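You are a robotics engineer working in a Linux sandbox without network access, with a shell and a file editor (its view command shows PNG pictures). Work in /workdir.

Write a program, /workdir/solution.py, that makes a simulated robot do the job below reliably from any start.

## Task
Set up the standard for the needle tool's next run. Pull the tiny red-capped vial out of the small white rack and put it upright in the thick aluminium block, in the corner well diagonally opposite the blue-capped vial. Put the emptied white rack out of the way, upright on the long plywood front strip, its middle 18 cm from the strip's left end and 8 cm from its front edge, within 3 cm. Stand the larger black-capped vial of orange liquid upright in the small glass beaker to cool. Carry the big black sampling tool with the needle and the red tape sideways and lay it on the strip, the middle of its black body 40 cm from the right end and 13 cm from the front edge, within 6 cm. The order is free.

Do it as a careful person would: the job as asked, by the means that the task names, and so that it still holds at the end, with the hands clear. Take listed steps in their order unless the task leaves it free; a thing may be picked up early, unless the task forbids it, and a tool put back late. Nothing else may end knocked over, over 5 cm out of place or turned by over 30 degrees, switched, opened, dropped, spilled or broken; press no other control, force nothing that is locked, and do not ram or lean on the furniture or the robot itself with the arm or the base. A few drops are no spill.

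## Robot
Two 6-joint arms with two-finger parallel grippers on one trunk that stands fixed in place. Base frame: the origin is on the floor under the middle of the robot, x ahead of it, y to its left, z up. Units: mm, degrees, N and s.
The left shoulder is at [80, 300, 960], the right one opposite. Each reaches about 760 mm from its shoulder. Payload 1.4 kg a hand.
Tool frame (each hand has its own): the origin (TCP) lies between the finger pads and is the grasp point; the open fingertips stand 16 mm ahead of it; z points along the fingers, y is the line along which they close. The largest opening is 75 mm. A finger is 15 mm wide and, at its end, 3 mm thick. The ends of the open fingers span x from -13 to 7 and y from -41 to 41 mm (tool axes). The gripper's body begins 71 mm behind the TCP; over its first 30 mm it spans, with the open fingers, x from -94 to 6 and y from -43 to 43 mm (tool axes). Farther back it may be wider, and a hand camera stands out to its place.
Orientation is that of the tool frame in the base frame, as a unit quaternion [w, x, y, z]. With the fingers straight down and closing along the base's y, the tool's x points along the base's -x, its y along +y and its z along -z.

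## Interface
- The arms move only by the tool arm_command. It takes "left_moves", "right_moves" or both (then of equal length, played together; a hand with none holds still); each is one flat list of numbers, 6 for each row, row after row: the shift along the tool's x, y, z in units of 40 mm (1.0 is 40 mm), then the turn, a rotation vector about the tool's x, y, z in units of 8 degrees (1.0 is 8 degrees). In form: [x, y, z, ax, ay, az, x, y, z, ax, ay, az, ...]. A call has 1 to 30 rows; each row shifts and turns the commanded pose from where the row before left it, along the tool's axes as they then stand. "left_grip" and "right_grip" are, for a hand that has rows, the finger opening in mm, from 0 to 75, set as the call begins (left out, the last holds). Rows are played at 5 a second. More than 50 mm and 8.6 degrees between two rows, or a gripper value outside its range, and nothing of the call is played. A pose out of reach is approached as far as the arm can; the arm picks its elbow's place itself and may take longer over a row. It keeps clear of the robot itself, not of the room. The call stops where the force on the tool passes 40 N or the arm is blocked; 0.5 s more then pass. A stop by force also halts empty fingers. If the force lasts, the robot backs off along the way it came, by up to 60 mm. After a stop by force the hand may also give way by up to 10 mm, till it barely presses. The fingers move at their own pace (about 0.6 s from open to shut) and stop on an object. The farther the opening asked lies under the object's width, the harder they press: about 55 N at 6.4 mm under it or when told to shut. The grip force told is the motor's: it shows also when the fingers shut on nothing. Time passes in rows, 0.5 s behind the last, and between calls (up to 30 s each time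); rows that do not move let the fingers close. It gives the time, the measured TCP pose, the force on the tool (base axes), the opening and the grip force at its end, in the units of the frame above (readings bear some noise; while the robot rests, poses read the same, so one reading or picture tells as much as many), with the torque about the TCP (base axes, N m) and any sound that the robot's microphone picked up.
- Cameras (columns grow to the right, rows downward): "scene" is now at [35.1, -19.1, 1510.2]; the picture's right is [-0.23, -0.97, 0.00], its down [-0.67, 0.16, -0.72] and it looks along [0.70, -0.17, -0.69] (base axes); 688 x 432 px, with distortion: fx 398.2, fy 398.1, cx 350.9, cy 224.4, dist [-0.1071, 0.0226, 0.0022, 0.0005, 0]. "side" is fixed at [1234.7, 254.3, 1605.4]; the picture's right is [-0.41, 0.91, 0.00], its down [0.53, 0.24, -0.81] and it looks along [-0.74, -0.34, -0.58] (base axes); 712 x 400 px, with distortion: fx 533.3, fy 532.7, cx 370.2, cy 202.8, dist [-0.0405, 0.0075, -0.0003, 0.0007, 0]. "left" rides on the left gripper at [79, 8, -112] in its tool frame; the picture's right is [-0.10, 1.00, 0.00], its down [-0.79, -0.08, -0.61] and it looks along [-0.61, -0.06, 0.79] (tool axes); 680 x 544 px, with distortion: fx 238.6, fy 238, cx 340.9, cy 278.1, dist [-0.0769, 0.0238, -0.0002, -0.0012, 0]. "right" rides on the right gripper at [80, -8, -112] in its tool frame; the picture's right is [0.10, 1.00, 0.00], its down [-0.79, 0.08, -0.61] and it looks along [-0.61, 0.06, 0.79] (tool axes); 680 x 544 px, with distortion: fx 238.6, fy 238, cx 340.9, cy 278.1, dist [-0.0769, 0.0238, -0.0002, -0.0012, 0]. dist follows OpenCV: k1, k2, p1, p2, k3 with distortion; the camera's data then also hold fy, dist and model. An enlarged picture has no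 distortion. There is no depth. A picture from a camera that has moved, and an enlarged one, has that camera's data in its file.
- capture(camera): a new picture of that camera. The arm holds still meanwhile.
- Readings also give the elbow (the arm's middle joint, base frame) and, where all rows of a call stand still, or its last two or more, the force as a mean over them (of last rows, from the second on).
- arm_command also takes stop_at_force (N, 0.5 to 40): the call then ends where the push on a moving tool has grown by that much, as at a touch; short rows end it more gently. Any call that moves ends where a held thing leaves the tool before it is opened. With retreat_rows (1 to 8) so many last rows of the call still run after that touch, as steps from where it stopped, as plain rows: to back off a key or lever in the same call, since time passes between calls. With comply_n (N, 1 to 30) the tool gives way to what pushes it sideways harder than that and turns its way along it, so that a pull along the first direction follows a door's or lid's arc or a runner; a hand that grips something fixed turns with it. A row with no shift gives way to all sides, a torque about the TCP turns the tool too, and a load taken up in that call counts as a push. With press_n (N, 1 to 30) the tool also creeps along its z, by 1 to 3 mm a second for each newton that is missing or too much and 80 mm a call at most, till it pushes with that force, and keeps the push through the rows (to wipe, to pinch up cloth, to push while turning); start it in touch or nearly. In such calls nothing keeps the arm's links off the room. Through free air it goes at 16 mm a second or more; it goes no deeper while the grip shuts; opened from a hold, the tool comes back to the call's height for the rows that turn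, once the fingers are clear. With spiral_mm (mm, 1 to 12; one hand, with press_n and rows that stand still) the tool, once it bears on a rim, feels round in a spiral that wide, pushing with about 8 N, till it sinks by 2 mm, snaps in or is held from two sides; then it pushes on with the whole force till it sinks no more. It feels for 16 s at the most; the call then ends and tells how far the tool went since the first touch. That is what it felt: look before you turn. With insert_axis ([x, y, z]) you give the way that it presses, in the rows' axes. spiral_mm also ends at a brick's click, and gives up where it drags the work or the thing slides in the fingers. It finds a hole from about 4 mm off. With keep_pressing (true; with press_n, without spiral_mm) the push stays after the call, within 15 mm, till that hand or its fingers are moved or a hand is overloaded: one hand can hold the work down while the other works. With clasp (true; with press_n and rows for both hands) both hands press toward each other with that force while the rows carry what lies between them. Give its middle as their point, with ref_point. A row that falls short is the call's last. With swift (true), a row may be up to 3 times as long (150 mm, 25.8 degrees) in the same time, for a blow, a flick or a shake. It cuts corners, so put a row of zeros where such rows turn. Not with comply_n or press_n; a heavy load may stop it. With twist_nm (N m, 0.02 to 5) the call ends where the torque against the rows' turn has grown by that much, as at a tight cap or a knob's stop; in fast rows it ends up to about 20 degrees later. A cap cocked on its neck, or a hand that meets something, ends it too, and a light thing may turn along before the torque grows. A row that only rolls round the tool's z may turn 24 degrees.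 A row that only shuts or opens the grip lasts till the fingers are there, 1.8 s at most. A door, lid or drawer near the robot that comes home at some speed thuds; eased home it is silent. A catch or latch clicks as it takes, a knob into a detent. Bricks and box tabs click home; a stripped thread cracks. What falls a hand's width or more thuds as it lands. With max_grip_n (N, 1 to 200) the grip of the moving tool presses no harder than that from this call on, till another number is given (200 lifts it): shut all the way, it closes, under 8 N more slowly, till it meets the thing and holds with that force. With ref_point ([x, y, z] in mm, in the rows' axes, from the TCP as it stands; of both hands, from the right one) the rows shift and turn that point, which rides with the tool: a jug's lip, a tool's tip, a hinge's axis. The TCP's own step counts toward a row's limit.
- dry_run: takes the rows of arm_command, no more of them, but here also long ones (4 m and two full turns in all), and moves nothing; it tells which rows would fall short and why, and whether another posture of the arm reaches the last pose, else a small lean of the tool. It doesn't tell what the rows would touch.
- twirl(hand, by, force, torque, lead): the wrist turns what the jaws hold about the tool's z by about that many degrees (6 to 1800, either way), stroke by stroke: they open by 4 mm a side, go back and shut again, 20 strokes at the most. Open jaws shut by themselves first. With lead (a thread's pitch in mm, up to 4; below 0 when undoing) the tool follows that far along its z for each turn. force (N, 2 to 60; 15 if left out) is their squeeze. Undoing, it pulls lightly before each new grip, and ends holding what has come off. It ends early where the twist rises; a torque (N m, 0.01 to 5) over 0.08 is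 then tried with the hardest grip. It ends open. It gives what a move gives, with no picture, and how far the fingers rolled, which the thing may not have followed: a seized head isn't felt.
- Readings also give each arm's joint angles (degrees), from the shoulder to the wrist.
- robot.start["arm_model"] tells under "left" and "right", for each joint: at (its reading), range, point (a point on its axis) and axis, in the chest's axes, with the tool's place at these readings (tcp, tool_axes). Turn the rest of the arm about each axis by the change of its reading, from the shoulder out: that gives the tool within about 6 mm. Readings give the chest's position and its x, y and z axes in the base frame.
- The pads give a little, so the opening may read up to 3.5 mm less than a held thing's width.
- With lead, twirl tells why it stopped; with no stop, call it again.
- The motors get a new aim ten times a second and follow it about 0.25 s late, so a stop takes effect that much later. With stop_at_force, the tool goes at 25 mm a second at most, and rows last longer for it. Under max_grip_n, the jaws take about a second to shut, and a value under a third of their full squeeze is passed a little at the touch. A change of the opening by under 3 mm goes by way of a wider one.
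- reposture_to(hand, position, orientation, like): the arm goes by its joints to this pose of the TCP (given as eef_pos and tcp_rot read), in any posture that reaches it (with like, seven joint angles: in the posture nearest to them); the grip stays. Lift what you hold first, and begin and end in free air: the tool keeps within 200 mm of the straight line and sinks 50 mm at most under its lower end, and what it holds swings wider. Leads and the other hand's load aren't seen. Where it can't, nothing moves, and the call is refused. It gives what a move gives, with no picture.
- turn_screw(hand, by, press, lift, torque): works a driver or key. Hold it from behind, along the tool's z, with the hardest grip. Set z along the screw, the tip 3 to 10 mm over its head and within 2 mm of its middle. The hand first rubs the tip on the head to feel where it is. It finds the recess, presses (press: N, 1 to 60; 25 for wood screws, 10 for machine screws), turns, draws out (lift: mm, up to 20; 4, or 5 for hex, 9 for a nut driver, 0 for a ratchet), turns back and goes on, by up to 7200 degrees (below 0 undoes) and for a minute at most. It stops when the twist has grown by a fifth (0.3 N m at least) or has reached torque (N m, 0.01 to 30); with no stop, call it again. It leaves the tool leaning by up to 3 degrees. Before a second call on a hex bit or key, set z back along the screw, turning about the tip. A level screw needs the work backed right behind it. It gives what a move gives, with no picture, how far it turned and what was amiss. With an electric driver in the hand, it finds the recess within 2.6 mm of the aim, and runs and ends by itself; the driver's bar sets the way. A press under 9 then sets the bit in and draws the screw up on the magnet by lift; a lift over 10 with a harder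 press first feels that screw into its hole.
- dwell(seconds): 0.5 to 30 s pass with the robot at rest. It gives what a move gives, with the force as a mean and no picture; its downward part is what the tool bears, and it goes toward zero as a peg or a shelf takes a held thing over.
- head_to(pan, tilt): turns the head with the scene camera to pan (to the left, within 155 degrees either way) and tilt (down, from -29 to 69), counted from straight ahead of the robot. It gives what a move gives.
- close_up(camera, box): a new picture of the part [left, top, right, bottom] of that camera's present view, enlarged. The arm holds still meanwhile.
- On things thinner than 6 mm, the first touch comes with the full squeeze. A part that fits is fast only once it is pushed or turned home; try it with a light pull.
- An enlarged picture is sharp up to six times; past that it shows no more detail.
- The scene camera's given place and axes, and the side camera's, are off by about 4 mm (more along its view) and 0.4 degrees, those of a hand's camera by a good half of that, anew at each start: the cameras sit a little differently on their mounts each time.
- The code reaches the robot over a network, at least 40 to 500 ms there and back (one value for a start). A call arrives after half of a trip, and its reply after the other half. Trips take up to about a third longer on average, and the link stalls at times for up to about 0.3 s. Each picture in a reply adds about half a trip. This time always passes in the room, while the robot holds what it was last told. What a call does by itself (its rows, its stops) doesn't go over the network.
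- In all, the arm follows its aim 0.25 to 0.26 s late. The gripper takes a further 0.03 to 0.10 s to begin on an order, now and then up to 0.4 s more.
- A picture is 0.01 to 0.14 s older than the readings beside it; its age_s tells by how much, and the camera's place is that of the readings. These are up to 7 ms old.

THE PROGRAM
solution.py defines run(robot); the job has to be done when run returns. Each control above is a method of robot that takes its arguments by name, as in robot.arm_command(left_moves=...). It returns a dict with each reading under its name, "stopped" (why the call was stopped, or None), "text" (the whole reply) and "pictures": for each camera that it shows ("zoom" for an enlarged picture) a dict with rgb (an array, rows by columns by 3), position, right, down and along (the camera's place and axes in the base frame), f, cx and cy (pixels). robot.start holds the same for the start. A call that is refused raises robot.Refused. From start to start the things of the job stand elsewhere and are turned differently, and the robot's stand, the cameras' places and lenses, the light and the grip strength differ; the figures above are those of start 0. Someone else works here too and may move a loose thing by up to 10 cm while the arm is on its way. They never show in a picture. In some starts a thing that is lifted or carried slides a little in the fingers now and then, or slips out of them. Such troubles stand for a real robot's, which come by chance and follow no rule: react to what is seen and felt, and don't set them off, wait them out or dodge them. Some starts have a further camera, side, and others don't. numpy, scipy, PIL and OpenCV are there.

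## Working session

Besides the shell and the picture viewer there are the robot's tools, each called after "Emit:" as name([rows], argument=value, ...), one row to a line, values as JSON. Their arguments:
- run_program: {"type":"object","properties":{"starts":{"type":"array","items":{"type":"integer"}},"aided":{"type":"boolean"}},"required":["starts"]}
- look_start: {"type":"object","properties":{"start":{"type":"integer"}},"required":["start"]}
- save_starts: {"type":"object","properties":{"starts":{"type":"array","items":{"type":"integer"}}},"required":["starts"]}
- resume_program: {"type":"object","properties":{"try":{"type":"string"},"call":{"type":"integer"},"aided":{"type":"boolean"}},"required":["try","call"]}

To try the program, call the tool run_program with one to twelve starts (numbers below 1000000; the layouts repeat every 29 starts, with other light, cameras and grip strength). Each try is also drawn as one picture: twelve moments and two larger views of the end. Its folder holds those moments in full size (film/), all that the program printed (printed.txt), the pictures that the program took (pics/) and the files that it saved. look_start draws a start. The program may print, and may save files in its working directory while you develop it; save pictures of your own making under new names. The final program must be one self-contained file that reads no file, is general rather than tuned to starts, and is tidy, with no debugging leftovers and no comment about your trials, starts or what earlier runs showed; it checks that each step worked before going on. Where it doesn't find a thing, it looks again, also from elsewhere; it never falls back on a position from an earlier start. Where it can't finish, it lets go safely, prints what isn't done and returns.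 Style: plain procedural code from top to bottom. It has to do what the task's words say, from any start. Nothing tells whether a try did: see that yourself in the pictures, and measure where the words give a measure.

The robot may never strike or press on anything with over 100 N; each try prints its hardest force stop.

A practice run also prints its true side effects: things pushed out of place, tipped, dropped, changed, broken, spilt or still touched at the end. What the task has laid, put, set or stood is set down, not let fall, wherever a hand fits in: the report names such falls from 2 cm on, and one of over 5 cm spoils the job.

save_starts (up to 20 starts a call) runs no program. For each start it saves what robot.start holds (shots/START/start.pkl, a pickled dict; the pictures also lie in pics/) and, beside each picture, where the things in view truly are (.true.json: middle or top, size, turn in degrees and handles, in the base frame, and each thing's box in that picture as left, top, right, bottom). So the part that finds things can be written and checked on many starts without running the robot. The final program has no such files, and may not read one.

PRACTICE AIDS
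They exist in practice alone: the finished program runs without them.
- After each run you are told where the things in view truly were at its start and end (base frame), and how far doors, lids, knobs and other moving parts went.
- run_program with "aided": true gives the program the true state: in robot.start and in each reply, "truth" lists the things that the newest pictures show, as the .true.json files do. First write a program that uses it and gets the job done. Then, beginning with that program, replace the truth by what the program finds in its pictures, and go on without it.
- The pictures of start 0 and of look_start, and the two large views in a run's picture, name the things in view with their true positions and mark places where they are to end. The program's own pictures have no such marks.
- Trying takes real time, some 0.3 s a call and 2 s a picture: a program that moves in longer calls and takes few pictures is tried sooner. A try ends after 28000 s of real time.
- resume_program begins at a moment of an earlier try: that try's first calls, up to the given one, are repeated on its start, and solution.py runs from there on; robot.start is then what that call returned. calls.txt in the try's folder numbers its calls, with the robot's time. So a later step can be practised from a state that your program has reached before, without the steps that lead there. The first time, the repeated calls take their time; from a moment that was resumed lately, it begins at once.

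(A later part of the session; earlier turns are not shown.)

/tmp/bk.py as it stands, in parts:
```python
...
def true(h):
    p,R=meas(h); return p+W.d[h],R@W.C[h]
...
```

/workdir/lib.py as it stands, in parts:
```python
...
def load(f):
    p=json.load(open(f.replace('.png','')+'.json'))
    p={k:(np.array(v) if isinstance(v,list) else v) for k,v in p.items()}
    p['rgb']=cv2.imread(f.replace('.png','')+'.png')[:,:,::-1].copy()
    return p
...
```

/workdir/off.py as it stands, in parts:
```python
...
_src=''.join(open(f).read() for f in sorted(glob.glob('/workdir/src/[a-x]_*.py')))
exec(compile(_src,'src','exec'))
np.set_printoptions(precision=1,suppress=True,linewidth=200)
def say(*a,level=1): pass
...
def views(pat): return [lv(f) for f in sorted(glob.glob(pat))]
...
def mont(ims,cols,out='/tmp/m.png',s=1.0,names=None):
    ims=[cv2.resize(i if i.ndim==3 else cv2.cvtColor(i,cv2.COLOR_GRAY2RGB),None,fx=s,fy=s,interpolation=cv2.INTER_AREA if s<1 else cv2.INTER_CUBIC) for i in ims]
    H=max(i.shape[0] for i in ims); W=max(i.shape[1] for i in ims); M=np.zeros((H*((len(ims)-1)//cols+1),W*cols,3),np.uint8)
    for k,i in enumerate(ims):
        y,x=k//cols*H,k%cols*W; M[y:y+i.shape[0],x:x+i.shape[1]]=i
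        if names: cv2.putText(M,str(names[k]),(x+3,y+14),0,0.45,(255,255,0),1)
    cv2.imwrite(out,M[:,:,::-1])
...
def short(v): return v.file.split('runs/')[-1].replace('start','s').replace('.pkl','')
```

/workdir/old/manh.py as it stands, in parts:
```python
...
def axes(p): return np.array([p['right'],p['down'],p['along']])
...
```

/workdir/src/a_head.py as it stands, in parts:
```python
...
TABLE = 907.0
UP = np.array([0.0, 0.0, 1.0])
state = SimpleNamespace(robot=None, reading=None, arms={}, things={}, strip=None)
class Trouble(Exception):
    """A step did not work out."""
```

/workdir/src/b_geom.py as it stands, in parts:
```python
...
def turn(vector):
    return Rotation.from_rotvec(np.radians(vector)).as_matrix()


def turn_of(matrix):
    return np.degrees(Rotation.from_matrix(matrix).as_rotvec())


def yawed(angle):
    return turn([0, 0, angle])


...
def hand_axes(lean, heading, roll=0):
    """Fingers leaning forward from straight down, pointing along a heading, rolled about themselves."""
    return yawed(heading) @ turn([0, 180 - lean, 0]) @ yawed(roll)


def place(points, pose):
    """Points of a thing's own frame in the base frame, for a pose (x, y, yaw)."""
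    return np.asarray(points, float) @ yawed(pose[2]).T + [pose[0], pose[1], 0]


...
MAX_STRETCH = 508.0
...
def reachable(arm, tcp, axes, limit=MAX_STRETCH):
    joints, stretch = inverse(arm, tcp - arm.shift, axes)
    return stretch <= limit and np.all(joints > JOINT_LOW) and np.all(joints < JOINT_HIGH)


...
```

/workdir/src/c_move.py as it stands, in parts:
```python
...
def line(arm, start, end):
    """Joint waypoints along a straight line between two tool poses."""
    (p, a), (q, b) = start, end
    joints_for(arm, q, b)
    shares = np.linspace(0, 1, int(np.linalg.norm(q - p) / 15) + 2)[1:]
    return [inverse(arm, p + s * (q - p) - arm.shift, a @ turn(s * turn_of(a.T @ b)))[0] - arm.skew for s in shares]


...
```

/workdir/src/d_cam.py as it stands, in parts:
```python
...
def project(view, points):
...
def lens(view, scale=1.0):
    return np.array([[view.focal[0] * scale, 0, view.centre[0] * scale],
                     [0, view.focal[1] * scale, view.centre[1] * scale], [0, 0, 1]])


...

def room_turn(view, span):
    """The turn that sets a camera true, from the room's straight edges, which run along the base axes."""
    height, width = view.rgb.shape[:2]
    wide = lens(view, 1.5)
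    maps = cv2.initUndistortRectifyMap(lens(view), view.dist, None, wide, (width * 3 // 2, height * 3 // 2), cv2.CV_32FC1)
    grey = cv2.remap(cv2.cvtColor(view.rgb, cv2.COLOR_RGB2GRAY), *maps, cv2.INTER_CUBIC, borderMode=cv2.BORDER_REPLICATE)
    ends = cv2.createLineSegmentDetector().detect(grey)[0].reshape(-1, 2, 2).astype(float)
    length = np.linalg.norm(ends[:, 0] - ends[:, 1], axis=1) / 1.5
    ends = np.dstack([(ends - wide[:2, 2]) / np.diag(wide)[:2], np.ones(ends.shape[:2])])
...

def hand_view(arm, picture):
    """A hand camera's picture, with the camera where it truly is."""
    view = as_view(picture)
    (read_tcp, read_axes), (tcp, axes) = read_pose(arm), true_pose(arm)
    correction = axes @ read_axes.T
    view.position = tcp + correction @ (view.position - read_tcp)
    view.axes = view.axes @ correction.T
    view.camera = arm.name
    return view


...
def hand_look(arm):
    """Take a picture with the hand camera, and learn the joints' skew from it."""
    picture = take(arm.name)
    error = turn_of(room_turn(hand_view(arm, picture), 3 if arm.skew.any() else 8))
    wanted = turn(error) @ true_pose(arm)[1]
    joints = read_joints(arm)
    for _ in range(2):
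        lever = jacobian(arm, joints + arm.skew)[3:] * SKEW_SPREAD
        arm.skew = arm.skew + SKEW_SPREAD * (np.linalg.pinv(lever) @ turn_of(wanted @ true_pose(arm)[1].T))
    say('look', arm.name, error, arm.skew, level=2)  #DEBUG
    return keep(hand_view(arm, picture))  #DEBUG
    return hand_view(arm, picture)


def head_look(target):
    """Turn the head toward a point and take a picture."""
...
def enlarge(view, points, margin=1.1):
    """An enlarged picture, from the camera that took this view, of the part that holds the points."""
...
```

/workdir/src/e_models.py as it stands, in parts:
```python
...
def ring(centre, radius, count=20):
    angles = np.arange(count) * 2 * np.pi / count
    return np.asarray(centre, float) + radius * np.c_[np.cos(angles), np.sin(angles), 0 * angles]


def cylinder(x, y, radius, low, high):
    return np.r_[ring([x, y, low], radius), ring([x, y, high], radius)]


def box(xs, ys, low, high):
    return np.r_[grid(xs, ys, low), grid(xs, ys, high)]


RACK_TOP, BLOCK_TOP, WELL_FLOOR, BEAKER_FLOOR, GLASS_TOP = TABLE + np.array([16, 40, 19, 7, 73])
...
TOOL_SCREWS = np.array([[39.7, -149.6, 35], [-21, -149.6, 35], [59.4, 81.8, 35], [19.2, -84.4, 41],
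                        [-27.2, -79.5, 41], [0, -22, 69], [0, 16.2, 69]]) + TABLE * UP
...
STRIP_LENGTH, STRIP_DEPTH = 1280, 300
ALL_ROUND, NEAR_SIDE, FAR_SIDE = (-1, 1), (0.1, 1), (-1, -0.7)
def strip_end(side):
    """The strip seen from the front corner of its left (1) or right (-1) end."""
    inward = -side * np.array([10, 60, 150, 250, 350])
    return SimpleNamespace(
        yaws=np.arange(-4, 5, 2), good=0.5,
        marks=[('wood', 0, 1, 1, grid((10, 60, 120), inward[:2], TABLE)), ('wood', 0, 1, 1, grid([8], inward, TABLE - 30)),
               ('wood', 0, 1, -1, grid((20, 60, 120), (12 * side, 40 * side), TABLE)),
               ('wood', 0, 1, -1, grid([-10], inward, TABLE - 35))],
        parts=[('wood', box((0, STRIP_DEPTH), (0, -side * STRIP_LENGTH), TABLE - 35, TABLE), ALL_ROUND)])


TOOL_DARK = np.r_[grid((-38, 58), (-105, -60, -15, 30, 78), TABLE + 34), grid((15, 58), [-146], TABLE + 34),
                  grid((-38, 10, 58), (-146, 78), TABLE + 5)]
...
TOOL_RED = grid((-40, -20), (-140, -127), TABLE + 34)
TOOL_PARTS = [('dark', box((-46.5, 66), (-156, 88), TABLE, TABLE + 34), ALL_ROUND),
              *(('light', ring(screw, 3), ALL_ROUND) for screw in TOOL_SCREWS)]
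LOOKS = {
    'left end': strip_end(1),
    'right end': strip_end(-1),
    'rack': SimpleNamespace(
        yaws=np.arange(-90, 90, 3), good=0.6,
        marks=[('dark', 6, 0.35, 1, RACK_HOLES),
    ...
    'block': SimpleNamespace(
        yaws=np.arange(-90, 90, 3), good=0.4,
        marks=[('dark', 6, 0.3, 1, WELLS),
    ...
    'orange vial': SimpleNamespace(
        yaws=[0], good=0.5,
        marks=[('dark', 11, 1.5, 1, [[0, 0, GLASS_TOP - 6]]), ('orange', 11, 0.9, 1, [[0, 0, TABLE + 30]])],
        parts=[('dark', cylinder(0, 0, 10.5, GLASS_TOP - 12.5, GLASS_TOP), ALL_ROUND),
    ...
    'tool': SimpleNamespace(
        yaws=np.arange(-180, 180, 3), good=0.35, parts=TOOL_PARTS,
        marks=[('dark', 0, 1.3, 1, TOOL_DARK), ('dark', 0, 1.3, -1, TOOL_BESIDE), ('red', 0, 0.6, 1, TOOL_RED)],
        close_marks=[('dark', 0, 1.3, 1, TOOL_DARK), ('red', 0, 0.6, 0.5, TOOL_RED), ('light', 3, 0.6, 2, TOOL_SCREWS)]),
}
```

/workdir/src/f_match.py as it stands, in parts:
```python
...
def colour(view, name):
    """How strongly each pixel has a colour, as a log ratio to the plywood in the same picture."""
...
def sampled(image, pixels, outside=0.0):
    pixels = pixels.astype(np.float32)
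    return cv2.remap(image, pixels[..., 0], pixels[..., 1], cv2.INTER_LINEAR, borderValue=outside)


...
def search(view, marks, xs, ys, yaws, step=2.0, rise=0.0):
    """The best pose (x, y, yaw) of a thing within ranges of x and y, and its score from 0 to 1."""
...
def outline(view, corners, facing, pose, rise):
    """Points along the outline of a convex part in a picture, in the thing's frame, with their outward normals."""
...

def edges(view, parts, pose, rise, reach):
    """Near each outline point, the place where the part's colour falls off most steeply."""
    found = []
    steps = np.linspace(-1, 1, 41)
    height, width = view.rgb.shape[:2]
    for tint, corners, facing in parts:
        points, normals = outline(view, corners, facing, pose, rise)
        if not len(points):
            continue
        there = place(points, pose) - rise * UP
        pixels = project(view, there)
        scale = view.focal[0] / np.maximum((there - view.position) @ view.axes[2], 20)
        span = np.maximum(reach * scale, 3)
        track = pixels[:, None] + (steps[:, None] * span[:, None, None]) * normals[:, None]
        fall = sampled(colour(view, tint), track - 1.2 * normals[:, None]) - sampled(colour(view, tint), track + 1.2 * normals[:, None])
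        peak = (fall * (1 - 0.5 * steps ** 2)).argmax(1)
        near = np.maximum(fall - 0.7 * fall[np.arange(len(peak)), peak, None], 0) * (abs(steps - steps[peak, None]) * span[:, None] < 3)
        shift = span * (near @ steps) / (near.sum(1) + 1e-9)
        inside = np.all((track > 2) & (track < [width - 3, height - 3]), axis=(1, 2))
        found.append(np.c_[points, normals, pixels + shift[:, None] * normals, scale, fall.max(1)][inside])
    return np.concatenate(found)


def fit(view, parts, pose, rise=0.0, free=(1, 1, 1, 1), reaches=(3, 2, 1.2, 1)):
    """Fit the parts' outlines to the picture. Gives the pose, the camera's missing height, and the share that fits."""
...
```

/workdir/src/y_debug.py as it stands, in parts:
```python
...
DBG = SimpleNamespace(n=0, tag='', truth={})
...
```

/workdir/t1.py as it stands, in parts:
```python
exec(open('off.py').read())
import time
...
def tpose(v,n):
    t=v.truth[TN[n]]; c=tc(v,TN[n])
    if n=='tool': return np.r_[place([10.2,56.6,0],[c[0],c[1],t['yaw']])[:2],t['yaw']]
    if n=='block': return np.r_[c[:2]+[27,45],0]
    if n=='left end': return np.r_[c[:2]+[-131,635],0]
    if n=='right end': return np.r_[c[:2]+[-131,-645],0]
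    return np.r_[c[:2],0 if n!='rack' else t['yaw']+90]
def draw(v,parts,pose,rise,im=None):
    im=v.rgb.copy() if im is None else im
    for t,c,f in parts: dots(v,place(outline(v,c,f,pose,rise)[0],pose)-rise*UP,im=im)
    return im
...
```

```bash
cd /workdir; python - <<'EOF'
s=open('src/f_match.py').read()
s=s.replace('''def edges(view''','''def align(view, parts, pose, span, step):
    """The shift of a thing, within a span, at which its outlines show the most contrast."""
    steps = np.arange(-span, span + 0.1, step, dtype=np.float32)
    shifts = np.stack(np.meshgrid(steps, steps, steps[abs(steps) < 25]), -1).reshape(-1, len(steps), 1, 3)
    score = -2e-5 * (shifts[..., 0, :] ** 2).sum(-1)
    for tint, corners, facing in parts:
        points, normals = outline(view, corners, facing, pose, 0)
        some = np.linspace(0, len(points) - 1, min(len(points), max(3, 120 // len(parts)))).astype(int)
        pixels = project(view, place(points[some], pose) + shifts).reshape(len(shifts), -1, 2)
        across = np.tile(normals[some], (len(steps), 1)) * 0.9 * view.focal[0] / np.linalg.norm(place(corners[0], pose) - view.position)
        contrast = sampled(colour(view, tint), pixels - across) - sampled(colour(view, tint), pixels + across)
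        score += np.clip(contrast / 0.4, -0.5, 1).reshape(*score.shape, -1).mean(-1) / len(parts)
    return shifts.reshape(-1, 3)[score.argmax()]


def edges(view''')
open('src/f_match.py','w').write(s)
s=open('src/e_models.py').read()
i=s.index("TOOL_PARTS = "); j=s.index("LOOKS = {")
s=s[:i]+"""TOOL_BODY = [('dark', box((-46.5, 66), (-156, 88), TABLE, TABLE + 34), ALL_ROUND)]
TOOL_DETAILS = [('light', cylinder(u, v, 2.7, z - 0.8, z + 0.3), ALL_ROUND) for u, v, z in TOOL_SCREWS]
"""+s[j:]
s=s.replace("parts=TOOL_PARTS,","parts=TOOL_BODY,").replace(""",
        close_marks=[('dark', 0, 1.3, 1, TOOL_DARK), ('red', 0, 0.6, 0.5, TOOL_RED), ('light', 3, 0.6, 2, TOOL_SCREWS)]),""","),")
open('src/e_models.py','w').write(s)
EOF
cat > t2.py <<'EOF'
exec(open('t1.py').read().split("if __name__")[0])
ims=[]
for d in sorted(glob.glob('runs/0[01][09]*')):
    s=d[-2:]
    for tag,n in [('vial','orange vial'),('rack','rack'),('block','block'),('tool','tool')]:
        F,Z=views(d+'/v*_%s_[lr]*'%tag)[:2]; L=LOOKS[n]; T=tpose(F,n); t0=time.time()
        P=TOOL_DETAILS if n=='tool' else L.parts
        t=align(F,P+(TOOL_BODY if n=='tool' else []),T,36,2); t1=time.time()-t0
        q,r2,sh=fit(F,P,T+[t[0],t[1],0],-t[2],free=(1,1,len(L.yaws)>1,1),reaches=(2,1.5))
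        q3,r3,sh3=fit(Z,P,q,r2,free=(1,1,len(L.yaws)>1,1),reaches=(2,1.2,1,.7))
        print(s,'%-12s'%n,t,'%.1fs |'%t1,q-T,'%.1f %.2f |'%(r2,sh),q3-T,'%.1f %.2f'%(r3,sh3))
EOF
python t2.py
```

```text
t0 orange vial  [-4.  4. 10.] 0.7s | [4.8 1.5 0. ] -3.3 0.58 | [2.7 2.5 0. ] -4.8 0.55
t0 rack         [8. 0. 6.] 1.4s | [13.7 -1.7 -0.1] -2.6 0.90 | [ 8.8 -0.4  0.1] -5.7 0.92
t0 block        [6. 0. 8.] 2.9s | [ 8.7 -0.3  0.2] -6.8 0.63 | [7.  0.2 0.2] -7.9 0.68
t0 tool         [0. 4. 4.] 1.1s | [ 2.8  3.  -0.2] -3.0 0.71 | [ 3.2  2.9 -0. ] -3.5 0.69
11 orange vial  [-20.  12.  -6.] 0.6s | [-17.2  11.4   0. ] 9.4 0.50 | [-16.   11.7   0. ] 10.7 0.53
11 rack         [-10.  12.   0.] 1.5s | [-3.2 11.1 -0.2] 4.1 0.93 | [-5.8 11.5  0. ] 2.3 0.92
11 block        [-2. 10. -4.] 3.0s | [-3.4 10.3  0.1] 2.9 0.57 | [-4.  10.5  0.1] 2.5 0.67
11 tool         [-2. -8.  4.] 1.3s | [-1.9 -8.1 -0.3] -3.9 0.84 | [-1.9 -8.1 -0.2] -4.3 0.75
15 orange vial  [-18.   8.  -4.] 0.5s | [-12.3   6.4   0. ] 8.4 0.67 | [-14.2   7.2   0. ] 6.8 0.55
15 rack         [ -4.   8. -10.] 1.1s | [-7.7  7.4 -0.2] 7.8 0.93 | [-9.6  7.6 -0.1] 6.3 0.93
15 block        [-8.  6. -6.] 3.0s | [-6.4  5.7  0.1] 6.8 0.65 | [-6.7  5.8  0.1] 6.4 0.62
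15 tool         [0. 0. 4.] 1.2s | [-0.5 -0.2 -0.6] -5.1 0.69 | [-0.2 -0.1 -0.6] -5.6 0.68
16 orange vial  [-8.  2. 10.] 0.5s | [1.4 0.2 0. ] -2.8 0.65 | [-0.5  0.8  0. ] -4.3 0.59
16 rack         [14. -2. -2.] 1.2s | [ 7.4 -2.7 -0. ] -1.8 0.95 | [ 5.3 -2.6  0.1] -3.3 0.94
16 block        [ 6. -2.  4.] 3.1s | [ 6.  -2.3  0.1] -3.9 0.78 | [ 5.5 -2.1  0.1] -4.4 0.67
16 tool         [-2. -4.  2.] 1.0s | [-2.9 -4.  -0.2] -2.6 0.74 | [-2.8 -3.5 -0.3] -2.7 0.76
22 orange vial  [-12. -10.   2.] 0.4s | [-9.2 -9.6  0. ] 1.3 0.58 | [-10.1  -9.1   0. ] 0.5 0.53
22 rack         [  0. -10.  -4.] 0.9s | [-0.4 -9.9 -0.1] 4.1 0.94 | [-2.  -9.8  0.1] 2.8 0.94
22 block        [ -4. -10.  -2.] 2.1s | [ -3.8 -10.8   0.1] 1.7 0.77 | [ -4.6 -11.1   0.1] 0.5 0.73
22 tool         [18.  0. 18.] 0.9s | [18.3 -0.2 -0.1] -18.6 0.73 | [18.3 -0.1  0. ] -19.3 0.75
28 orange vial  [-2.  4. 10.] 0.4s | [4.8 2.  0. ] -4.7 0.62 | [4.3 2.4 0. ] -5.0 0.55
28 rack         [12.  0.  4.] 1.0s | [13.6 -0.5 -0.1] -2.6 0.92 | [10.6  0.2 -0. ] -4.6 0.91
28 block        [16.  4.  4.] 2.1s | [13.1  3.   0.3] -4.9 0.57 | [11.8  3.4 -0.1] -5.9 0.47
28 tool         [2. 4. 0.] 0.9s | [ 1.3  4.2 -0.1] -1.6 0.66 | [ 1.7  4.1 -0. ] -2.1 0.74
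```

```bash
cd /workdir; grep "look left" runs/010*/log.txt | cut -c15-; cat > t4.py <<'EOF'
exec(open('t1.py').read().split("if __name__")[0])
for d in ['runs/010_start11']:
    F,Z=views(d+'/v*_vial_[lr]*')[:2]
    print(turn_of(room_turn(F,8)), F.position, F.arms['left']['pose'][0])
    for n in ('rack','block'):
        T=tpose(F,n); P=LOOKS[n].parts; t=align(F,P,T,30,2); print(n,t,fit(F,P,T+[t[0],t[1],0],-t[2]),T)
    T=tpose(F,'orange vial'); P=LOOKS['orange vial'].parts
    ims=[draw(Z,P,T+[-8,10,0],3),draw(Z,P,T+[-16,11.7,0],10.7)]
    mont(ims,2,s=.7)
EOF
python t4.py
```

```text
11/log.txt:24 look left [ 5.2  2.5 -2.5] [-0.3  0.9  0.9  1.6  1.9  4.8]
11/log.txt:33 look left [-0.2 -2.1 -0. ] [-0.3  0.4  0.4  0.7  2.5  5.4]
11/log.txt:40 look left [-0.7  0.3 -0.1] [-0.3  0.5  0.5  0.8  2.   4.9]
11/log.txt:46 look left [ 0.3 -0.1  0.2] [-0.3  0.5  0.5  0.9  2.3  5. ]
15/log.txt:22 look left [ 4.8  2.6 -0.2] [-0.   1.   1.   1.7  2.8  2.9]
15/log.txt:27 look left [ 0.3  0.1 -0.3] [-0.1  1.   1.   1.8  2.8  3.2]
15/log.txt:35 look left [-0.7  0.  -0.1] [-0.1  1.1  1.1  1.9  2.3  2.7]
15/log.txt:42 look left [ 0.5 -0.3  0.4] [-0.   1.   1.   1.9  2.9  3. ]
16/log.txt:24 look left [-2.1 -0.7  1.2] [ 0.2 -0.3 -0.3 -0.5 -0.6 -2.1]
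16/log.txt:30 look left [0.2 0.1 0.1] [ 0.2 -0.3 -0.3 -0.5 -0.5 -2.1]
16/log.txt:40 look left [-0.6 -0.  -0. ] [ 0.2 -0.2 -0.2 -0.4 -0.8 -2.5]
16/log.txt:47 look left [ 0.5 -0.2  0. ] [ 0.2 -0.2 -0.2 -0.4 -0.5 -2.1]
22/log.txt:25 look left [-2.7  1.9 -0.2] [-0.   0.4  0.4  0.8 -2.1 -1.9]
22/log.txt:29 look left [ 0.3 -0.  -0. ] [-0.   0.5  0.5  0.8 -1.9 -1.6]
22/log.txt:38 look left [-0.6  0.1 -0.1] [-0.1  0.5  0.5  0.9 -2.4 -2.1]
22/log.txt:46 look left [ 0.7 -0.4  0.2] [-0.   0.5  0.5  0.8 -1.8 -1.5]
28/log.txt:22 look left [-2.6 -2.3  3.1] [ 0.4 -0.7 -0.7 -1.3  0.5 -3.4]
28/log.txt:28 look left [ 0.2 -0.2 -0.1] [ 0.4 -0.7 -0.7 -1.3  0.6 -3.1]
28/log.txt:32 look left [-0.6  0.1 -0.2] [ 0.4 -0.7 -0.7 -1.3  0.1 -3.5]
28/log.txt:38 look left [0.6 0.1 0.3] [ 0.4 -0.6 -0.6 -1.1  0.7 -3.2]
[ 0. -2.  0.] [ 310.3  271.8 1062. ] [ 439.7  235.1 1029.7]
rack [  6.  10. -24.] (array([671.2, 281.1,  -0.4]), np.float64(25.792331687885454), np.float64(0.8866666666666667)) [661. 271.   0.]
block [ -6.   8. -16.] (array([600.8, 146.7,  -0.2]), np.float64(19.85829998738243), np.float64(0.6330472103004292)) [600. 140.   0.]
```

View /tmp/m.png

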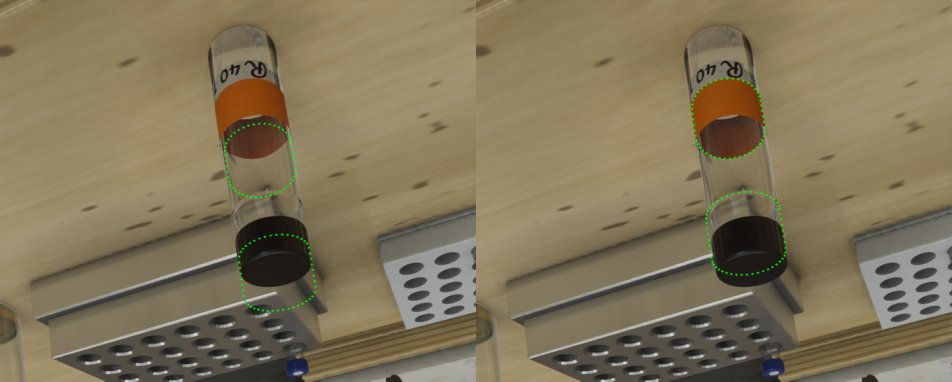

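```bash
cd /workdir; python - <<'EOF'
s=open('src/d_cam.py').read()
i=s.index('def room_turn'); j=s.index('def hand_view')
s=s[:i]+'''def straight_edges(view):
    """For each straight edge in a picture, the normal of its plane through the camera, and its length in pixels."""
    height, width = view.rgb.shape[:2]
    wide = lens(view, 1.5)
    maps = cv2.initUndistortRectifyMap(lens(view), view.dist, None, wide, (width * 3 // 2, height * 3 // 2), cv2.CV_32FC1)
    grey = cv2.remap(cv2.cvtColor(view.rgb, cv2.COLOR_RGB2GRAY), *maps, cv2.INTER_CUBIC, borderMode=cv2.BORDER_REPLICATE)
    ends = cv2.createLineSegmentDetector().detect(grey)[0].reshape(-1, 2, 2).astype(float)
    length = np.linalg.norm(ends[:, 0] - ends[:, 1], axis=1) / 1.5
    ends = np.dstack([(ends - wide[:2, 2]) / np.diag(wide)[:2], np.ones(ends.shape[:2])])
    x, y = ends.mean(1).T[:2]
    on_gripper = ((abs(x) < 0.8) & (y > 0.15) & (y < 0.9)) | ((abs(x) < 0.4) & (y > 0.8))
    wanted = (length > 14) & ~(on_gripper & (view.camera != 'scene'))
    normals = np.cross(ends[wanted, 0], ends[wanted, 1]) @ view.axes
    return normals / np.linalg.norm(normals, axis=1, keepdims=True), length[wanted]


def room_turn(view, span):
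    """The turn that sets a camera true, from the room's straight edges, which run along the base axes."""
    normals, length = straight_edges(view)

    def agreement(turns, spread):
        misfit = np.abs(turns.astype(np.float32) @ normals.T.astype(np.float32)).min(1)
        return (np.minimum(length, 60) / (1 + misfit ** 2 / (spread ** 2 + (0.1 / length) ** 2))).sum(1)

    def polished(guess):
        for spread in (0.01, 0.007, 0.005, 0.005, 0.004, 0.004, 0.003, 0.003):
            turned = normals @ guess.T
            axis = np.abs(turned).argmin(1)
            misfit = turned[np.arange(len(axis)), axis]
            slope = np.cross(turned, np.eye(3)[axis])
            noise = np.hypot(spread, 0.12 / length)
            weight = 1 / noise ** 2 / (1 + (misfit / noise) ** 2) ** 2
            normal_matrix = slope.T @ (slope * weight[:, None]) + 100 * np.eye(3)
            guess = turn(-np.degrees(np.linalg.solve(normal_matrix, slope.T @ (weight * misfit)))) @ guess
        return guess

    steps = np.arange(-span, span + 0.1, 0.75)
    turns = turn(np.stack(np.meshgrid(steps, steps, steps), -1).reshape(-1, 3))
    finalists = np.array([polished(guess) for guess in turns[np.argsort(-agreement(turns, 0.008))[:25]]])
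    DBG.fin = finalists, agreement(finalists, 0.003)  #DEBUG
    return finalists[agreement(finalists, 0.003).argmax()]


'''+s[j:]
s=s.replace("3 if arm.skew.any() else 8","3 if arm.skew.any() else 9")
open('src/d_cam.py','w').write(s)
open('off.py','a').write("DBG=SimpleNamespace()\n")
EOF
cat > t4.py <<'EOF'
exec(open('t1.py').read().split("if __name__")[0])
rng=np.random.default_rng(0); out=[]
for v in views('runs/0[01][09]*/v*_left.pkl')+views('runs/0[01][09]*/v*_right.pkl'):
    A=v.axes; R=[]
    for k in range(2):
        P=turn(rng.uniform(-4,4,3)); v.axes=A@P.T; t0=time.time(); E=room_turn(v,9); R.append(turn_of(E@P))
    F,s=DBG.fin; far=np.array([np.linalg.norm(turn_of(f@E.T)) for f in F])>0.7
    out.append((short(v),R[0],np.abs(R[0]-R[1]).max(),s[far].max()/s.max() if far.any() else 0))
for o in out:
    if np.abs(o[1]).max()>0.3 or o[2]>0.1 or o[3]>0.85: print(*o)
print(len(out),time.time()-t0)
EOF
python t4.py
```

```text
009_s0/v007_vial_left [-0.  0. -0.] 0.00945048019678764 0.9041789058454527
009_s0/v011_rack_left [-0. -0. -0.] 0.011193487955248733 0.9087443872547571
009_s0/v013_block_left [ 0.1 -0.   0. ] 0.02679918801424873 0.8716016900519276
010_s11/v007_vial_left [ 0.  -1.9  0. ] 0.009898059939548398 0.97444990391424
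010_s11/v009_beaker_left [0.1 0.6 0.1] 0.02456974606211814 0.9181983258014718
010_s11/v011_rack_left [ 0.  -0.1 -0. ] 0.02027447986147901 0.8641913711761672
010_s15/v007_vial_left [ 0.  0. -0.] 0.0008731083525978355 0.9125492886332162
010_s15/v013_block_left [ 0. -0.  0.] 0.004312743862911798 0.8666371635838508
010_s16/v007_vial_left [-0.  0.  0.] 0.010881516098990436 0.8763206179569819
010_s22/v007_vial_left [ 0.  0. -0.] 0.001512830255172063 0.8650809106734108
010_s22/v009_beaker_left [0. 0. 0.] 0.00218449386757038 0.8589122467332404
010_s22/v013_block_left [ 0. -0. -0.] 0.021630625345639008 0.8642353418109556
010_s28/v007_vial_left [ 0.  0. -0.] 0.011796222759541841 0.8928502729728526
010_s28/v009_beaker_left [0.  0.1 0. ] 0.08195309335351132 0.895490099255771
010_s28/v013_block_left [-0.  -0.  -0.1] 0.017771263269087876 0.8759629963171599
009_s0/v015_tool_right [-0.  -0.1  0.2] 0.014584310689856245 0.8932630687846208
010_s11/v017_tool_right [-0.  0.  0.] 0.005565063408400642 0.8928829942590061
010_s15/v015_tool_right [-0.  -0.1  0. ] 0.012315782579122456 0.8623501724042935
010_s28/v015_tool_right [ 0.  -0.1  0.1] 0.03694421501846763 0.855005457234558
010_s28/v017_tool_right [-0.  -0.   0.1] 0.0793555850130912 0.9214511605000031
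36 0.2802267074584961
```

```bash
cd /workdir; cat > t4.py <<'EOF'
exec(open('t1.py').read().split("if __name__")[0].replace("exec(open('off.py').read())",open('off.py').read().replace("exec(compile(_src","_src=_src.replace('    normals = np.cross(ends[wanted','    DBG.e=ends[wanted]; DBG.g=grey; DBG.w=wide\\n    normals = np.cross(ends[wanted');exec(compile(_src")))
v=views('runs/010_start11/v007*')[0]; n,l=straight_edges(v); im=cv2.cvtColor(DBG.g,cv2.COLOR_GRAY2RGB)
m0=np.abs(n).min(1); m1=np.abs(n@turn([0,-1.9,0]).T).min(1)
for e,a,b in zip(DBG.e,m0,m1):
    p=(e@DBG.w.T)[:,:2].astype(int); c=(0,120,255) if max(a,b)<.006 else (255,0,0) if a<.006 else (0,255,0) if b<.006 else (255,255,0)
    cv2.line(im,tuple(p[0]),tuple(p[1]),c,2 if c[0]+c[1]==255 else 1)
mont([im],1)
EOF
python t4.py
```

```text
(no output)
```

View /tmp/m.png

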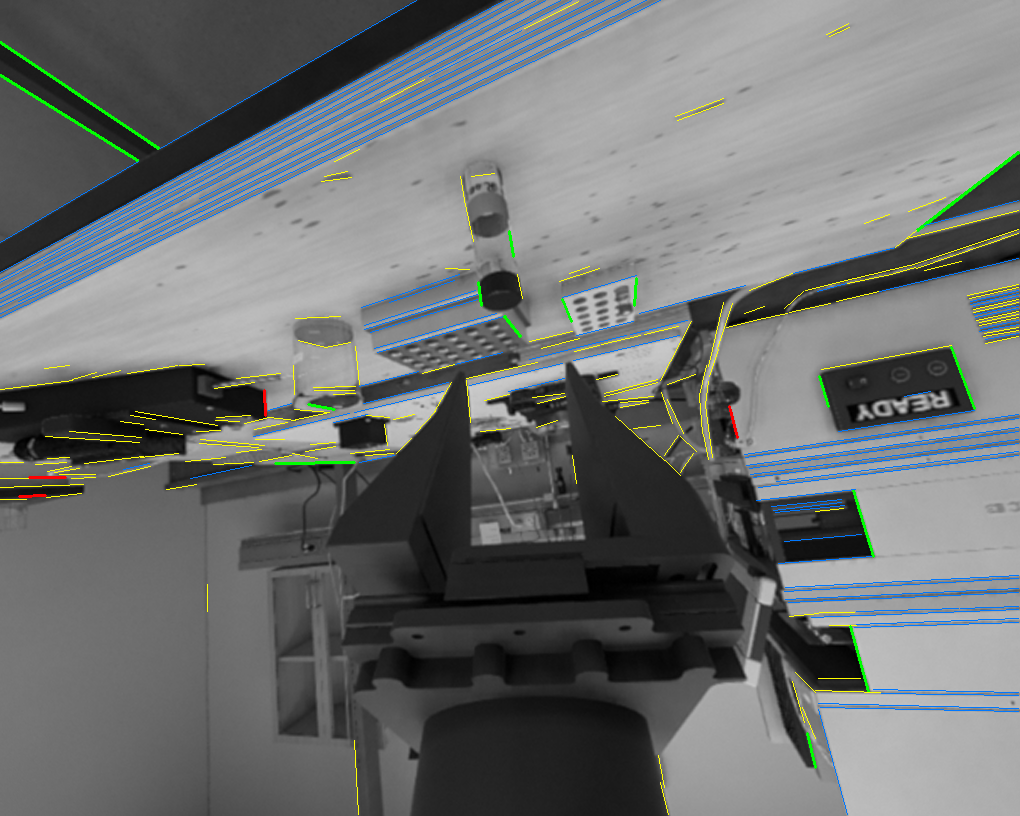

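```bash
cd /workdir; python - <<'EOF'
s=open('src/d_cam.py').read()
i=s.index("    steps = np.arange(-span"); j=s.index('def hand_view')
s=s[:i]+'''    steps = np.arange(-span, span + 0.1, 0.75)
    turns = turn(np.stack(np.meshgrid(steps, steps, steps), -1).reshape(-1, 3))
    finalists = np.array([polished(guess) for guess in turns[np.argsort(-agreement(turns, 0.008))[:12]]])
    best = finalists[agreement(finalists, 0.003).argmax()]
    for axis in np.eye(3):
        turns = turn((np.arange(-span, span + 0.1, 0.1) - turn_of(best) @ axis)[:, None] * axis) @ best
        best = polished(turns[agreement(turns, 0.003).argmax()])
    return best


'''+s[j:]
s=s.replace("    wide = lens(view, 1.5)\n","    wide = lens(view, 1.5) * [[0.87, 1, 1], [1, 0.87, 1], [1, 1, 1]]\n").replace("axis=1) / 1.5","axis=1) / 1.3")
s=s.replace("""    grey = cv2.remap(cv2.cvtColor(view.rgb, cv2.COLOR_RGB2GRAY), *maps, cv2.INTER_CUBIC, borderMode=cv2.BORDER_REPLICATE)
""","""    grey = (16 * np.sqrt(view.rgb.mean(2))).astype(np.uint8)
    grey = cv2.remap(grey, *maps, cv2.INTER_CUBIC, borderMode=cv2.BORDER_REPLICATE)
""")
s=s.replace("""    wanted = (length > 14) & ~(on_gripper & (view.camera != 'scene'))
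""","""    pixels = project(view, view.position + 100 * ends @ view.axes)
    inside = np.all((pixels > -15) & (pixels < [width + 15, height + 15]), axis=(1, 2))
    wanted = (length > 14) & inside & ~(on_gripper & (view.camera != 'scene'))
""")
open('src/d_cam.py','w').write(s)
EOF
cat > t4.py <<'EOF'
exec(open('t1.py').read().split("if __name__")[0])
rng=np.random.default_rng(0); out=[]
for v in views('runs/0[01][09]*/v*_left.pkl')+views('runs/0[01][09]*/v*_right.pkl'):
    A=v.axes; R=[]
    for k in range(3):
        P=turn(rng.uniform(-4,4,3)); v.axes=A@P.T; t0=time.time(); E=room_turn(v,9); R.append(turn_of(E@P))
    out.append((short(v),R[0],np.ptp(R,axis=0).max()))
for o in out:
    if np.abs(o[1]).max()>0.25 or o[2]>0.1: print(*o)
print(len(out),time.time()-t0)
EOF
python t4.py
cat > src/g_find.py <<'EOF'

# ---------------------------------------------------------------- where the things are

def extent(parts, pose):
    return place(np.concatenate([corners for _, corners, _ in parts]), pose)


def find_in(view, name, xs, ys):
    """Search a head camera's view for a thing, then measure it in an enlarged picture. Gives its pose or None."""
    look = LOOKS[name]
    turns = len(look.yaws) > 1
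    pose, score = search(view, look.marks, xs, ys, look.yaws, 3.0 if name == 'tool' or 'end' in name else 2.0)
    pose, _, share = fit(view, look.parts, pose, free=(1, 1, turns, 0), reaches=(3, 2) if len(look.parts) > 2 else (8, 5, 3))
    say('find', name, pose, float(score), float(share))  #DEBUG
    return pose if score > look.likeness and share > look.share else None


def find(name):
    """Look for a thing with the head camera, from a few directions, and note its pose."""
    if 'end' in name:
        side = 1 if name == 'left end' else -1
        xs, ys, aims = (250, 800), sorted((250 * side, 1050 * side)), (500 * side, 700 * side, 300 * side)
    else:
        left, right = state.things['left end'], state.things['right end']
        xs, ys = (left[0], left[0] + STRIP_DEPTH), (right[1], left[1])
        aims = np.array([0, 200, -200, 400]) + state.things.get(name, (0, -200 if name == 'tool' else 200))[1]
    for aim in aims:
        pose = find_in(head_look([600, aim, TABLE]), name, xs, ys)
        if pose is not None:
            state.things[name] = pose
            return pose
    raise Trouble('the %s is not to be seen' % name)


def sight(arm, name, parts=None, wide=False):
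    """See a thing with the hand camera, and learn from it where the hand truly is. Gives the enlarged view."""
    pose, look = state.things[name], LOOKS[name]
    parts = parts or look.parts
    free = (1, 1, len(look.yaws) > 1, name != 'beaker')
    view = hand_look(arm)
    shift = align(view, parts + (TOOL_BODY if name == 'tool' else []), pose, *((36, 2) if wide else (7, 1)))
    if name == 'beaker':
        way = place([0, 0, BEAKER_FLOOR], pose) + shift - view.position
        shift = shift - way * shift[2] / way[2]
    seen_at, rise, _ = fit(view, parts, pose + [shift[0], shift[1], 0], -shift[2], free, (2, 1.5))
    corners = extent(parts, seen_at) - rise * UP
    view = enlarge(view, np.r_[corners, corners + 25 * UP] if name in ('rack', 'block') else corners, 1.15)
    seen_at, rise, share = fit(view, parts, seen_at, rise, free, (2, 1.2, 1, 0.7))
    correction = np.r_[pose[:2] - seen_at[:2], rise]
    say('sight', name, correction, 'yaw %.1f' % (seen_at[2] - pose[2]), float(share), 'shift', arm.shift + correction)  #DEBUG
    if share < look.share or np.abs((arm.shift + correction)[:2]).max() > 30:
        raise Trouble('the %s is not where it was' % name)
    arm.shift = arm.shift + correction
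    view.position = view.position + correction
    pose[2] = seen_at[2]
    return view


def strongest(view, tint, points):
    """Which of the points shows a colour most, and how strongly."""
    around = np.asarray(points)[:, None] + ring([0, 0, 0], 4.5, 12)
    strength = np.median(sampled(colour(view, tint), project(view, around)), axis=1)
    return strength.argmax(), strength.max()

EOF
cat > src/h_plan.py <<'EOF'

# ---------------------------------------------------------------- choosing how to hold the hand

# Outlines on the table as rounded boxes: middle (x, y), half sizes (x, y), rounding, and the top's height.
BULK = {
    'rack': [(0, 0, 49, 31, 0, RACK_TOP)],
    'block': [(0, 0, 43, 64, 0, BLOCK_TOP)],
    'orange vial': [(0, 0, 0, 0, 11, GLASS_TOP)],
    'beaker': [(0, 0, 0, 0, 33, GLASS_TOP + 7)],
    'tool': [(10, -34, 57, 122, 0, TABLE + 41), (0, 0, 43, 56, 0, TABLE + 70), (63, -63, 33, 13, 0, TABLE + 56),
             (-64, 20, 18, 45, 0, TABLE + 35), (51, -205, 0, 50, 4, TABLE + 25)],
}


def hand_spheres(arm, width):
    """The parts of the hand that hang lowest, as spheres (x, y, z, radius) in tool axes."""
    fingers = [(x, side * (width / 2 + thick), z, 1) for side in (-1, 1)
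               for z, bulge, back in ((16, 3, -6), (0, 7, -22), (-20, 15, -42), (-40, 24, -56), (-60, 28, -56))
               for thick in (0, bulge) for x in (6, back)]
    body = [(x, y, z, 2) for x in (6, -45, -94) for y in (-43, 0, 43) for z in (-71, -101)]
    stalk = [(x, 8 * arm.side * x / 87, -126, 7) for x in (20, 40, 60)]
    return np.array(fingers + body + stalk + [(87, 8 * arm.side, -122, 18)], float)


def gap_to(points, name):
    local = (points - place([0, 0, 0], state.things[name])) @ yawed(state.things[name][2])
    gaps = []
    for x, y, half_x, half_y, rounding, top in BULK[name]:
        beside = np.linalg.norm(np.maximum(abs(local[:, :2] - [x, y]) - [half_x, half_y], 0), axis=1) - rounding
        above = local[:, 2] - top
        gaps.append(np.where((beside > 0) & (above > 0), np.hypot(beside, above), np.maximum(beside, above)))
    return np.min(gaps, 0)


def clearance(arm, tcp, axes, width, target):
    """How far the hand keeps from the strip and from all things; its fingers may come close to the target."""
    spheres = hand_spheres(arm, width)
    points, behind = tcp + spheres[:, :3] @ axes.T, spheres[:, 2] < -50
    gaps = [(np.maximum(points[:, 2] - TABLE, state.things['left end'][0] - points[:, 0]) - spheres[:, 3])[behind]]
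    for name in BULK:
        if name in state.things:
            gaps.append((gap_to(points, name) - spheres[:, 3])[behind | (name != target)])
    return np.concatenate(gaps).min()


def sight_line(arm, tcp, axes, point):
    """How far the hand camera's line of sight to a point passes from the beaker."""
    camera = tcp + axes @ [79, 8 * arm.side, -112]
    return gap_to(camera + np.linspace(0, 1, 20)[:, None] * (point - camera), 'beaker').min()


def bearing(arm, point):
    return np.degrees(np.arctan2(point[1] - arm.root[1], point[0] - arm.root[0]))


def best_heading(arm, point, held_at, lean, width, target, headings=None):
    """The heading that suits best to bring a point of the hand to a point in the room, and how well it suits."""
    best = -np.inf, None
    straight = bearing(arm, point)
    for heading in straight + np.arange(-48, 49, 2) if headings is None else headings:
        axes = hand_axes(lean, heading)
        tcp = point - axes @ held_at
        if reachable(arm, tcp, axes, MAX_STRETCH - 3) and reachable(arm, tcp + 20 * UP, axes, MAX_STRETCH + 2):
            merit = min(clearance(arm, tcp, axes, width, target), 16) - 0.06 * abs(heading - straight)
            if target == 'block':
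                merit += 0.4 * min(sight_line(arm, tcp + 20 * UP, axes, point - 11 * UP), 16)
            best = max(best, (merit, heading), key=lambda entry: entry[0])
    return best[1], best[0]


def best_hold(arm, visits, held_at, width, leans):
    """One lean of the fingers for all visits (point, target, headings or None), and a heading for each visit."""
    options = []
    for lean in leans:
        choices = [best_heading(arm, point, held_at, lean, width, target, headings) for point, target, headings in visits]
        merits = [merit for _, merit in choices]
        options.append((min(merits) + 0.3 * sum(merits) - 0.1 * abs(lean - 45), lean, [heading for heading, _ in choices]))
    merit, lean, headings = max(options, key=lambda entry: entry[0])
    say('hold', lean, headings, float(merit))  #DEBUG
    if not np.isfinite(merit):
        raise Trouble('the %s is out of reach' % ' or the '.join(visit[1] for visit in visits))
    return lean, headings


def within_reach(arm, tcp, axes):
    """The same pose, with the fingers leaning forward as much more as the arm needs to get there."""
    across = np.cross(axes[:, 2], UP)
    for extra in range(25):
        leaned = turn(extra * across / np.linalg.norm(across)) @ axes
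        if reachable(arm, tcp, leaned):
            return tcp, leaned
    raise Trouble('a pose is out of reach')

EOF
python - <<'EOF'
import re
s=open('/workdir/src/e_models.py').read()
for old,new in [("np.arange(-4, 5, 2), good=0.5","np.arange(-4, 5, 2), likeness=0.55, share=0.5"),("3), good=0.6","3), likeness=0.55, share=0.55"),("3), good=0.4","3), likeness=0.55, share=0.35"),
  ("[0], good=0.5,\n        marks=[('dark', 11","[0], likeness=0.28, share=0.4,\n        marks=[('dark', 11"),("[0], good=0.5","[0], likeness=0.5, share=0.45"),("good=0.35","likeness=0.5, share=0.35")]:
    assert old in s,old; s=s.replace(old,new,1)
open('/workdir/src/e_models.py','w').write(s)
EOF
cat > t5.py <<'EOF'
exec(open('off.py').read())
import json
state.reading={'chest position':[0,0,960]}
L=SimpleNamespace(name='left',side=1,root=np.array([60,300,960.]),shift=np.zeros(3),skew=np.zeros(6))
for k in range(29):
    T={t['name']:t for t in json.load(open('shots/%d/pics/000_scene.true.json'%k))['things']}
    c=lambda n:np.array(T[n].get('centre') or T[n]['top'])
    w=c('front right well of the vial block'); t=T['needle sampling tool']
    state.things={'left end':np.r_[w[:2]+[-133,455],0],'block':np.r_[w[:2]+[27,45],0],'rack':np.r_[c('white vial rack')[:2],0],'beaker':np.r_[c('small beaker')[:2],0],'orange vial':np.r_[c('reaction vial')[:2],0],
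       'tool':np.r_[place([10.2,56.6,0],[*t['centre'][:2],t['yaw']])[:2],t['yaw']]}
    s='%2d'%k
    def show(visits,held,width,leans):
        global s
        lean,H=best_hold(L,visits,np.array(held),width,leans); s+=' | %d'%lean
        for (p,tg,_),h in zip(visits,H):
            A=hand_axes(lean,h); s+=' (%+3.0f c%2.0f%s)'%(h-bearing(L,p),clearance(L,p-A@held,A,width,tg),' s%.0f'%sight_line(L,p-A@held+20*UP,A,p-11*UP) if tg=='block' else '')
    show([(np.r_[c('reaction vial')[:2],974.5],'orange vial',None),(np.r_[c('small beaker')[:2],981.5],'beaker',None)],[1,0,8],40,range(34,60,3))
    del state.things['orange vial']
    show([(np.r_[c('white vial rack')[:2]+[-36,18],942],'rack',None),(np.r_[w[:2],958],'block',None)],[1.5,0,9],30,range(40,68,2))
    show([(np.r_[c('white vial rack')[:2]+[-20,0],912],'rack',[0]),(np.r_[state.things['left end'][:2]+[60,-180],912],'rack',[0])],[6,0,16],75,range(30,62,2))
    print(s)
EOF
python t5.py
```

```text
010_s11/v007_vial_left [ 0.  -1.9  0. ] 6.648588892901874e-05
010_s11/v009_beaker_left [-0.   0.4  0. ] 0.0002947397773743754
010_s15/v017_tool_right [-0.1 -0.1  0.4] 5.2070679336158054e-05
36 0.2904629707336426
 0 | 46 (-48 c12) ( +0 c20) | 48 ( +0 c57) (+20 c18 s16) | 44 ( +8 c18) ( -2 c59)
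 1 | 49 ( -8 c16) ( +0 c33) | 46 ( +0 c46) (+18 c19 s17) | 48 ( -6 c19) (-14 c55)
 2 | 46 ( +0 c22) ( +0 c35) | 46 ( +0 c46) (-30 c16 s17) | 44 ( +1 c22) ( -8 c59)
 3 | 46 ( +0 c58) ( +0 c44) | 44 ( +0 c52) ( -6 c18 s19) | 46 ( -0 c25) ( -8 c57)
 4 | 46 ( +0 c47) ( +0 c44) | 44 ( +0 c52) (-14 c19 s17) | 44 (-11 c32) ( -8 c59)
 5 | 46 ( +0 c58) ( +0 c44) | 46 ( +0 c46) (-48 c16 s43) | 44 ( -3 c30) (-10 c59)
 6 | 46 ( +0 c26) ( +0 c35) | 46 ( +0 c46) ( -6 c13 s-12) | 44 ( +8 c 8) ( -2 c59)
 7 | 46 (-48 c16) ( +0 c21) | 48 ( +0 c60) (+22 c14 s17) | 44 ( -5 c44) ( -2 c59)
 8 | 46 ( +0 c58) ( +0 c44) | 40 ( +0 c62) ( +6 c16 s18) | 44 ( -8 c30) ( -9 c59)
 9 | 46 (-40 c16) ( +0 c19) | 44 ( +0 c52) (+46 c17 s54) | 44 (-13 c30) ( -9 c59)
10 | 46 ( +0 c58) ( +0 c44) | 52 ( +0 c30) (-42 c16 s49) | 44 ( -2 c30) ( -8 c59)
11 | 46 ( +0 c58) ( +0 c37) | 46 ( +0 c46) (-48 c16 s33) | 34 ( +3 c12) ( -9 c66)
12 | 46 ( +0 c56) ( +0 c44) | 46 ( +0 c74) ( +0 c26 s66) | 44 ( +5 c49) ( -2 c43)
13 | 46 ( +0 c24) ( +0 c37) | 48 ( +0 c41) (-22 c17 s17) | 46 ( +8 c 3) ( -2 c57)
14 | 46 ( +0 c48) ( +0 c44) | 52 ( +0 c59) (-14 c 9 s6) | 44 (-11 c43) ( -7 c59)
15 | 46 ( +0 c52) ( +0 c44) | 66 ( +0 c32) (-38 c 8 s55) | 44 ( -6 c30) ( -2 c59)
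16 | 46 ( +0 c58) ( +0 c44) | 44 ( +0 c52) ( +0 c22 s54) | 44 (-10 c30) ( -9 c59)
17 | 46 ( +0 c58) ( +0 c44) | 52 ( +0 c30) (-44 c16 s46) | 44 ( -2 c30) ( -8 c59)
18 | 46 ( +0 c28) ( +0 c42) | 44 ( +0 c41) (-34 c16 s18) | 44 ( -1 c 2) (-14 c59)
19 | 46 ( +0 c52) ( +0 c44) | 44 ( +0 c52) (-16 c16 s16) | 44 (-15 c40) (-14 c59)
20 | 46 ( +0 c58) ( +0 c44) | 44 ( +0 c52) ( +0 c17 s30) | 44 ( -5 c30) ( -3 c59)
21 | 46 ( +0 c58) ( +0 c43) | 40 ( +0 c74) ( -2 c 4 s-6) | 44 ( -3 c49) ( -9 c45)
22 | 46 ( +0 c50) ( +0 c44) | 44 ( +0 c52) (-14 c19 s17) | 44 (-15 c30) (-14 c59)
23 | 46 (-22 c16) ( +0 c26) | 46 ( +0 c46) (-32 c16 s1) | 46 ( -4 c25) ( -8 c57)
24 | 46 ( +0 c29) ( +0 c37) | 40 ( +0 c62) ( -6 c14 s-9) | 44 ( +1 c21) ( -9 c59)
25 | 46 ( +0 c21) ( +0 c44) | 44 ( +0 c52) (+24 c21 s16) | 44 ( -9 c30) (-14 c59)
26 | 46 ( +0 c58) ( +0 c44) | 50 ( +0 c36) (-40 c17 s55) | 44 ( +1 c26) ( -8 c59)
27 | 46 ( +0 c58) ( +0 c44) | 40 ( +0 c62) (-14 c 5 s17) | 44 ( +1 c25) ( -9 c59)
28 | 46 ( -8 c16) ( +0 c27) | 40 ( +0 c76) ( +4 c16 s-1) | 44 ( +3 c33) ( -9 c43)
```

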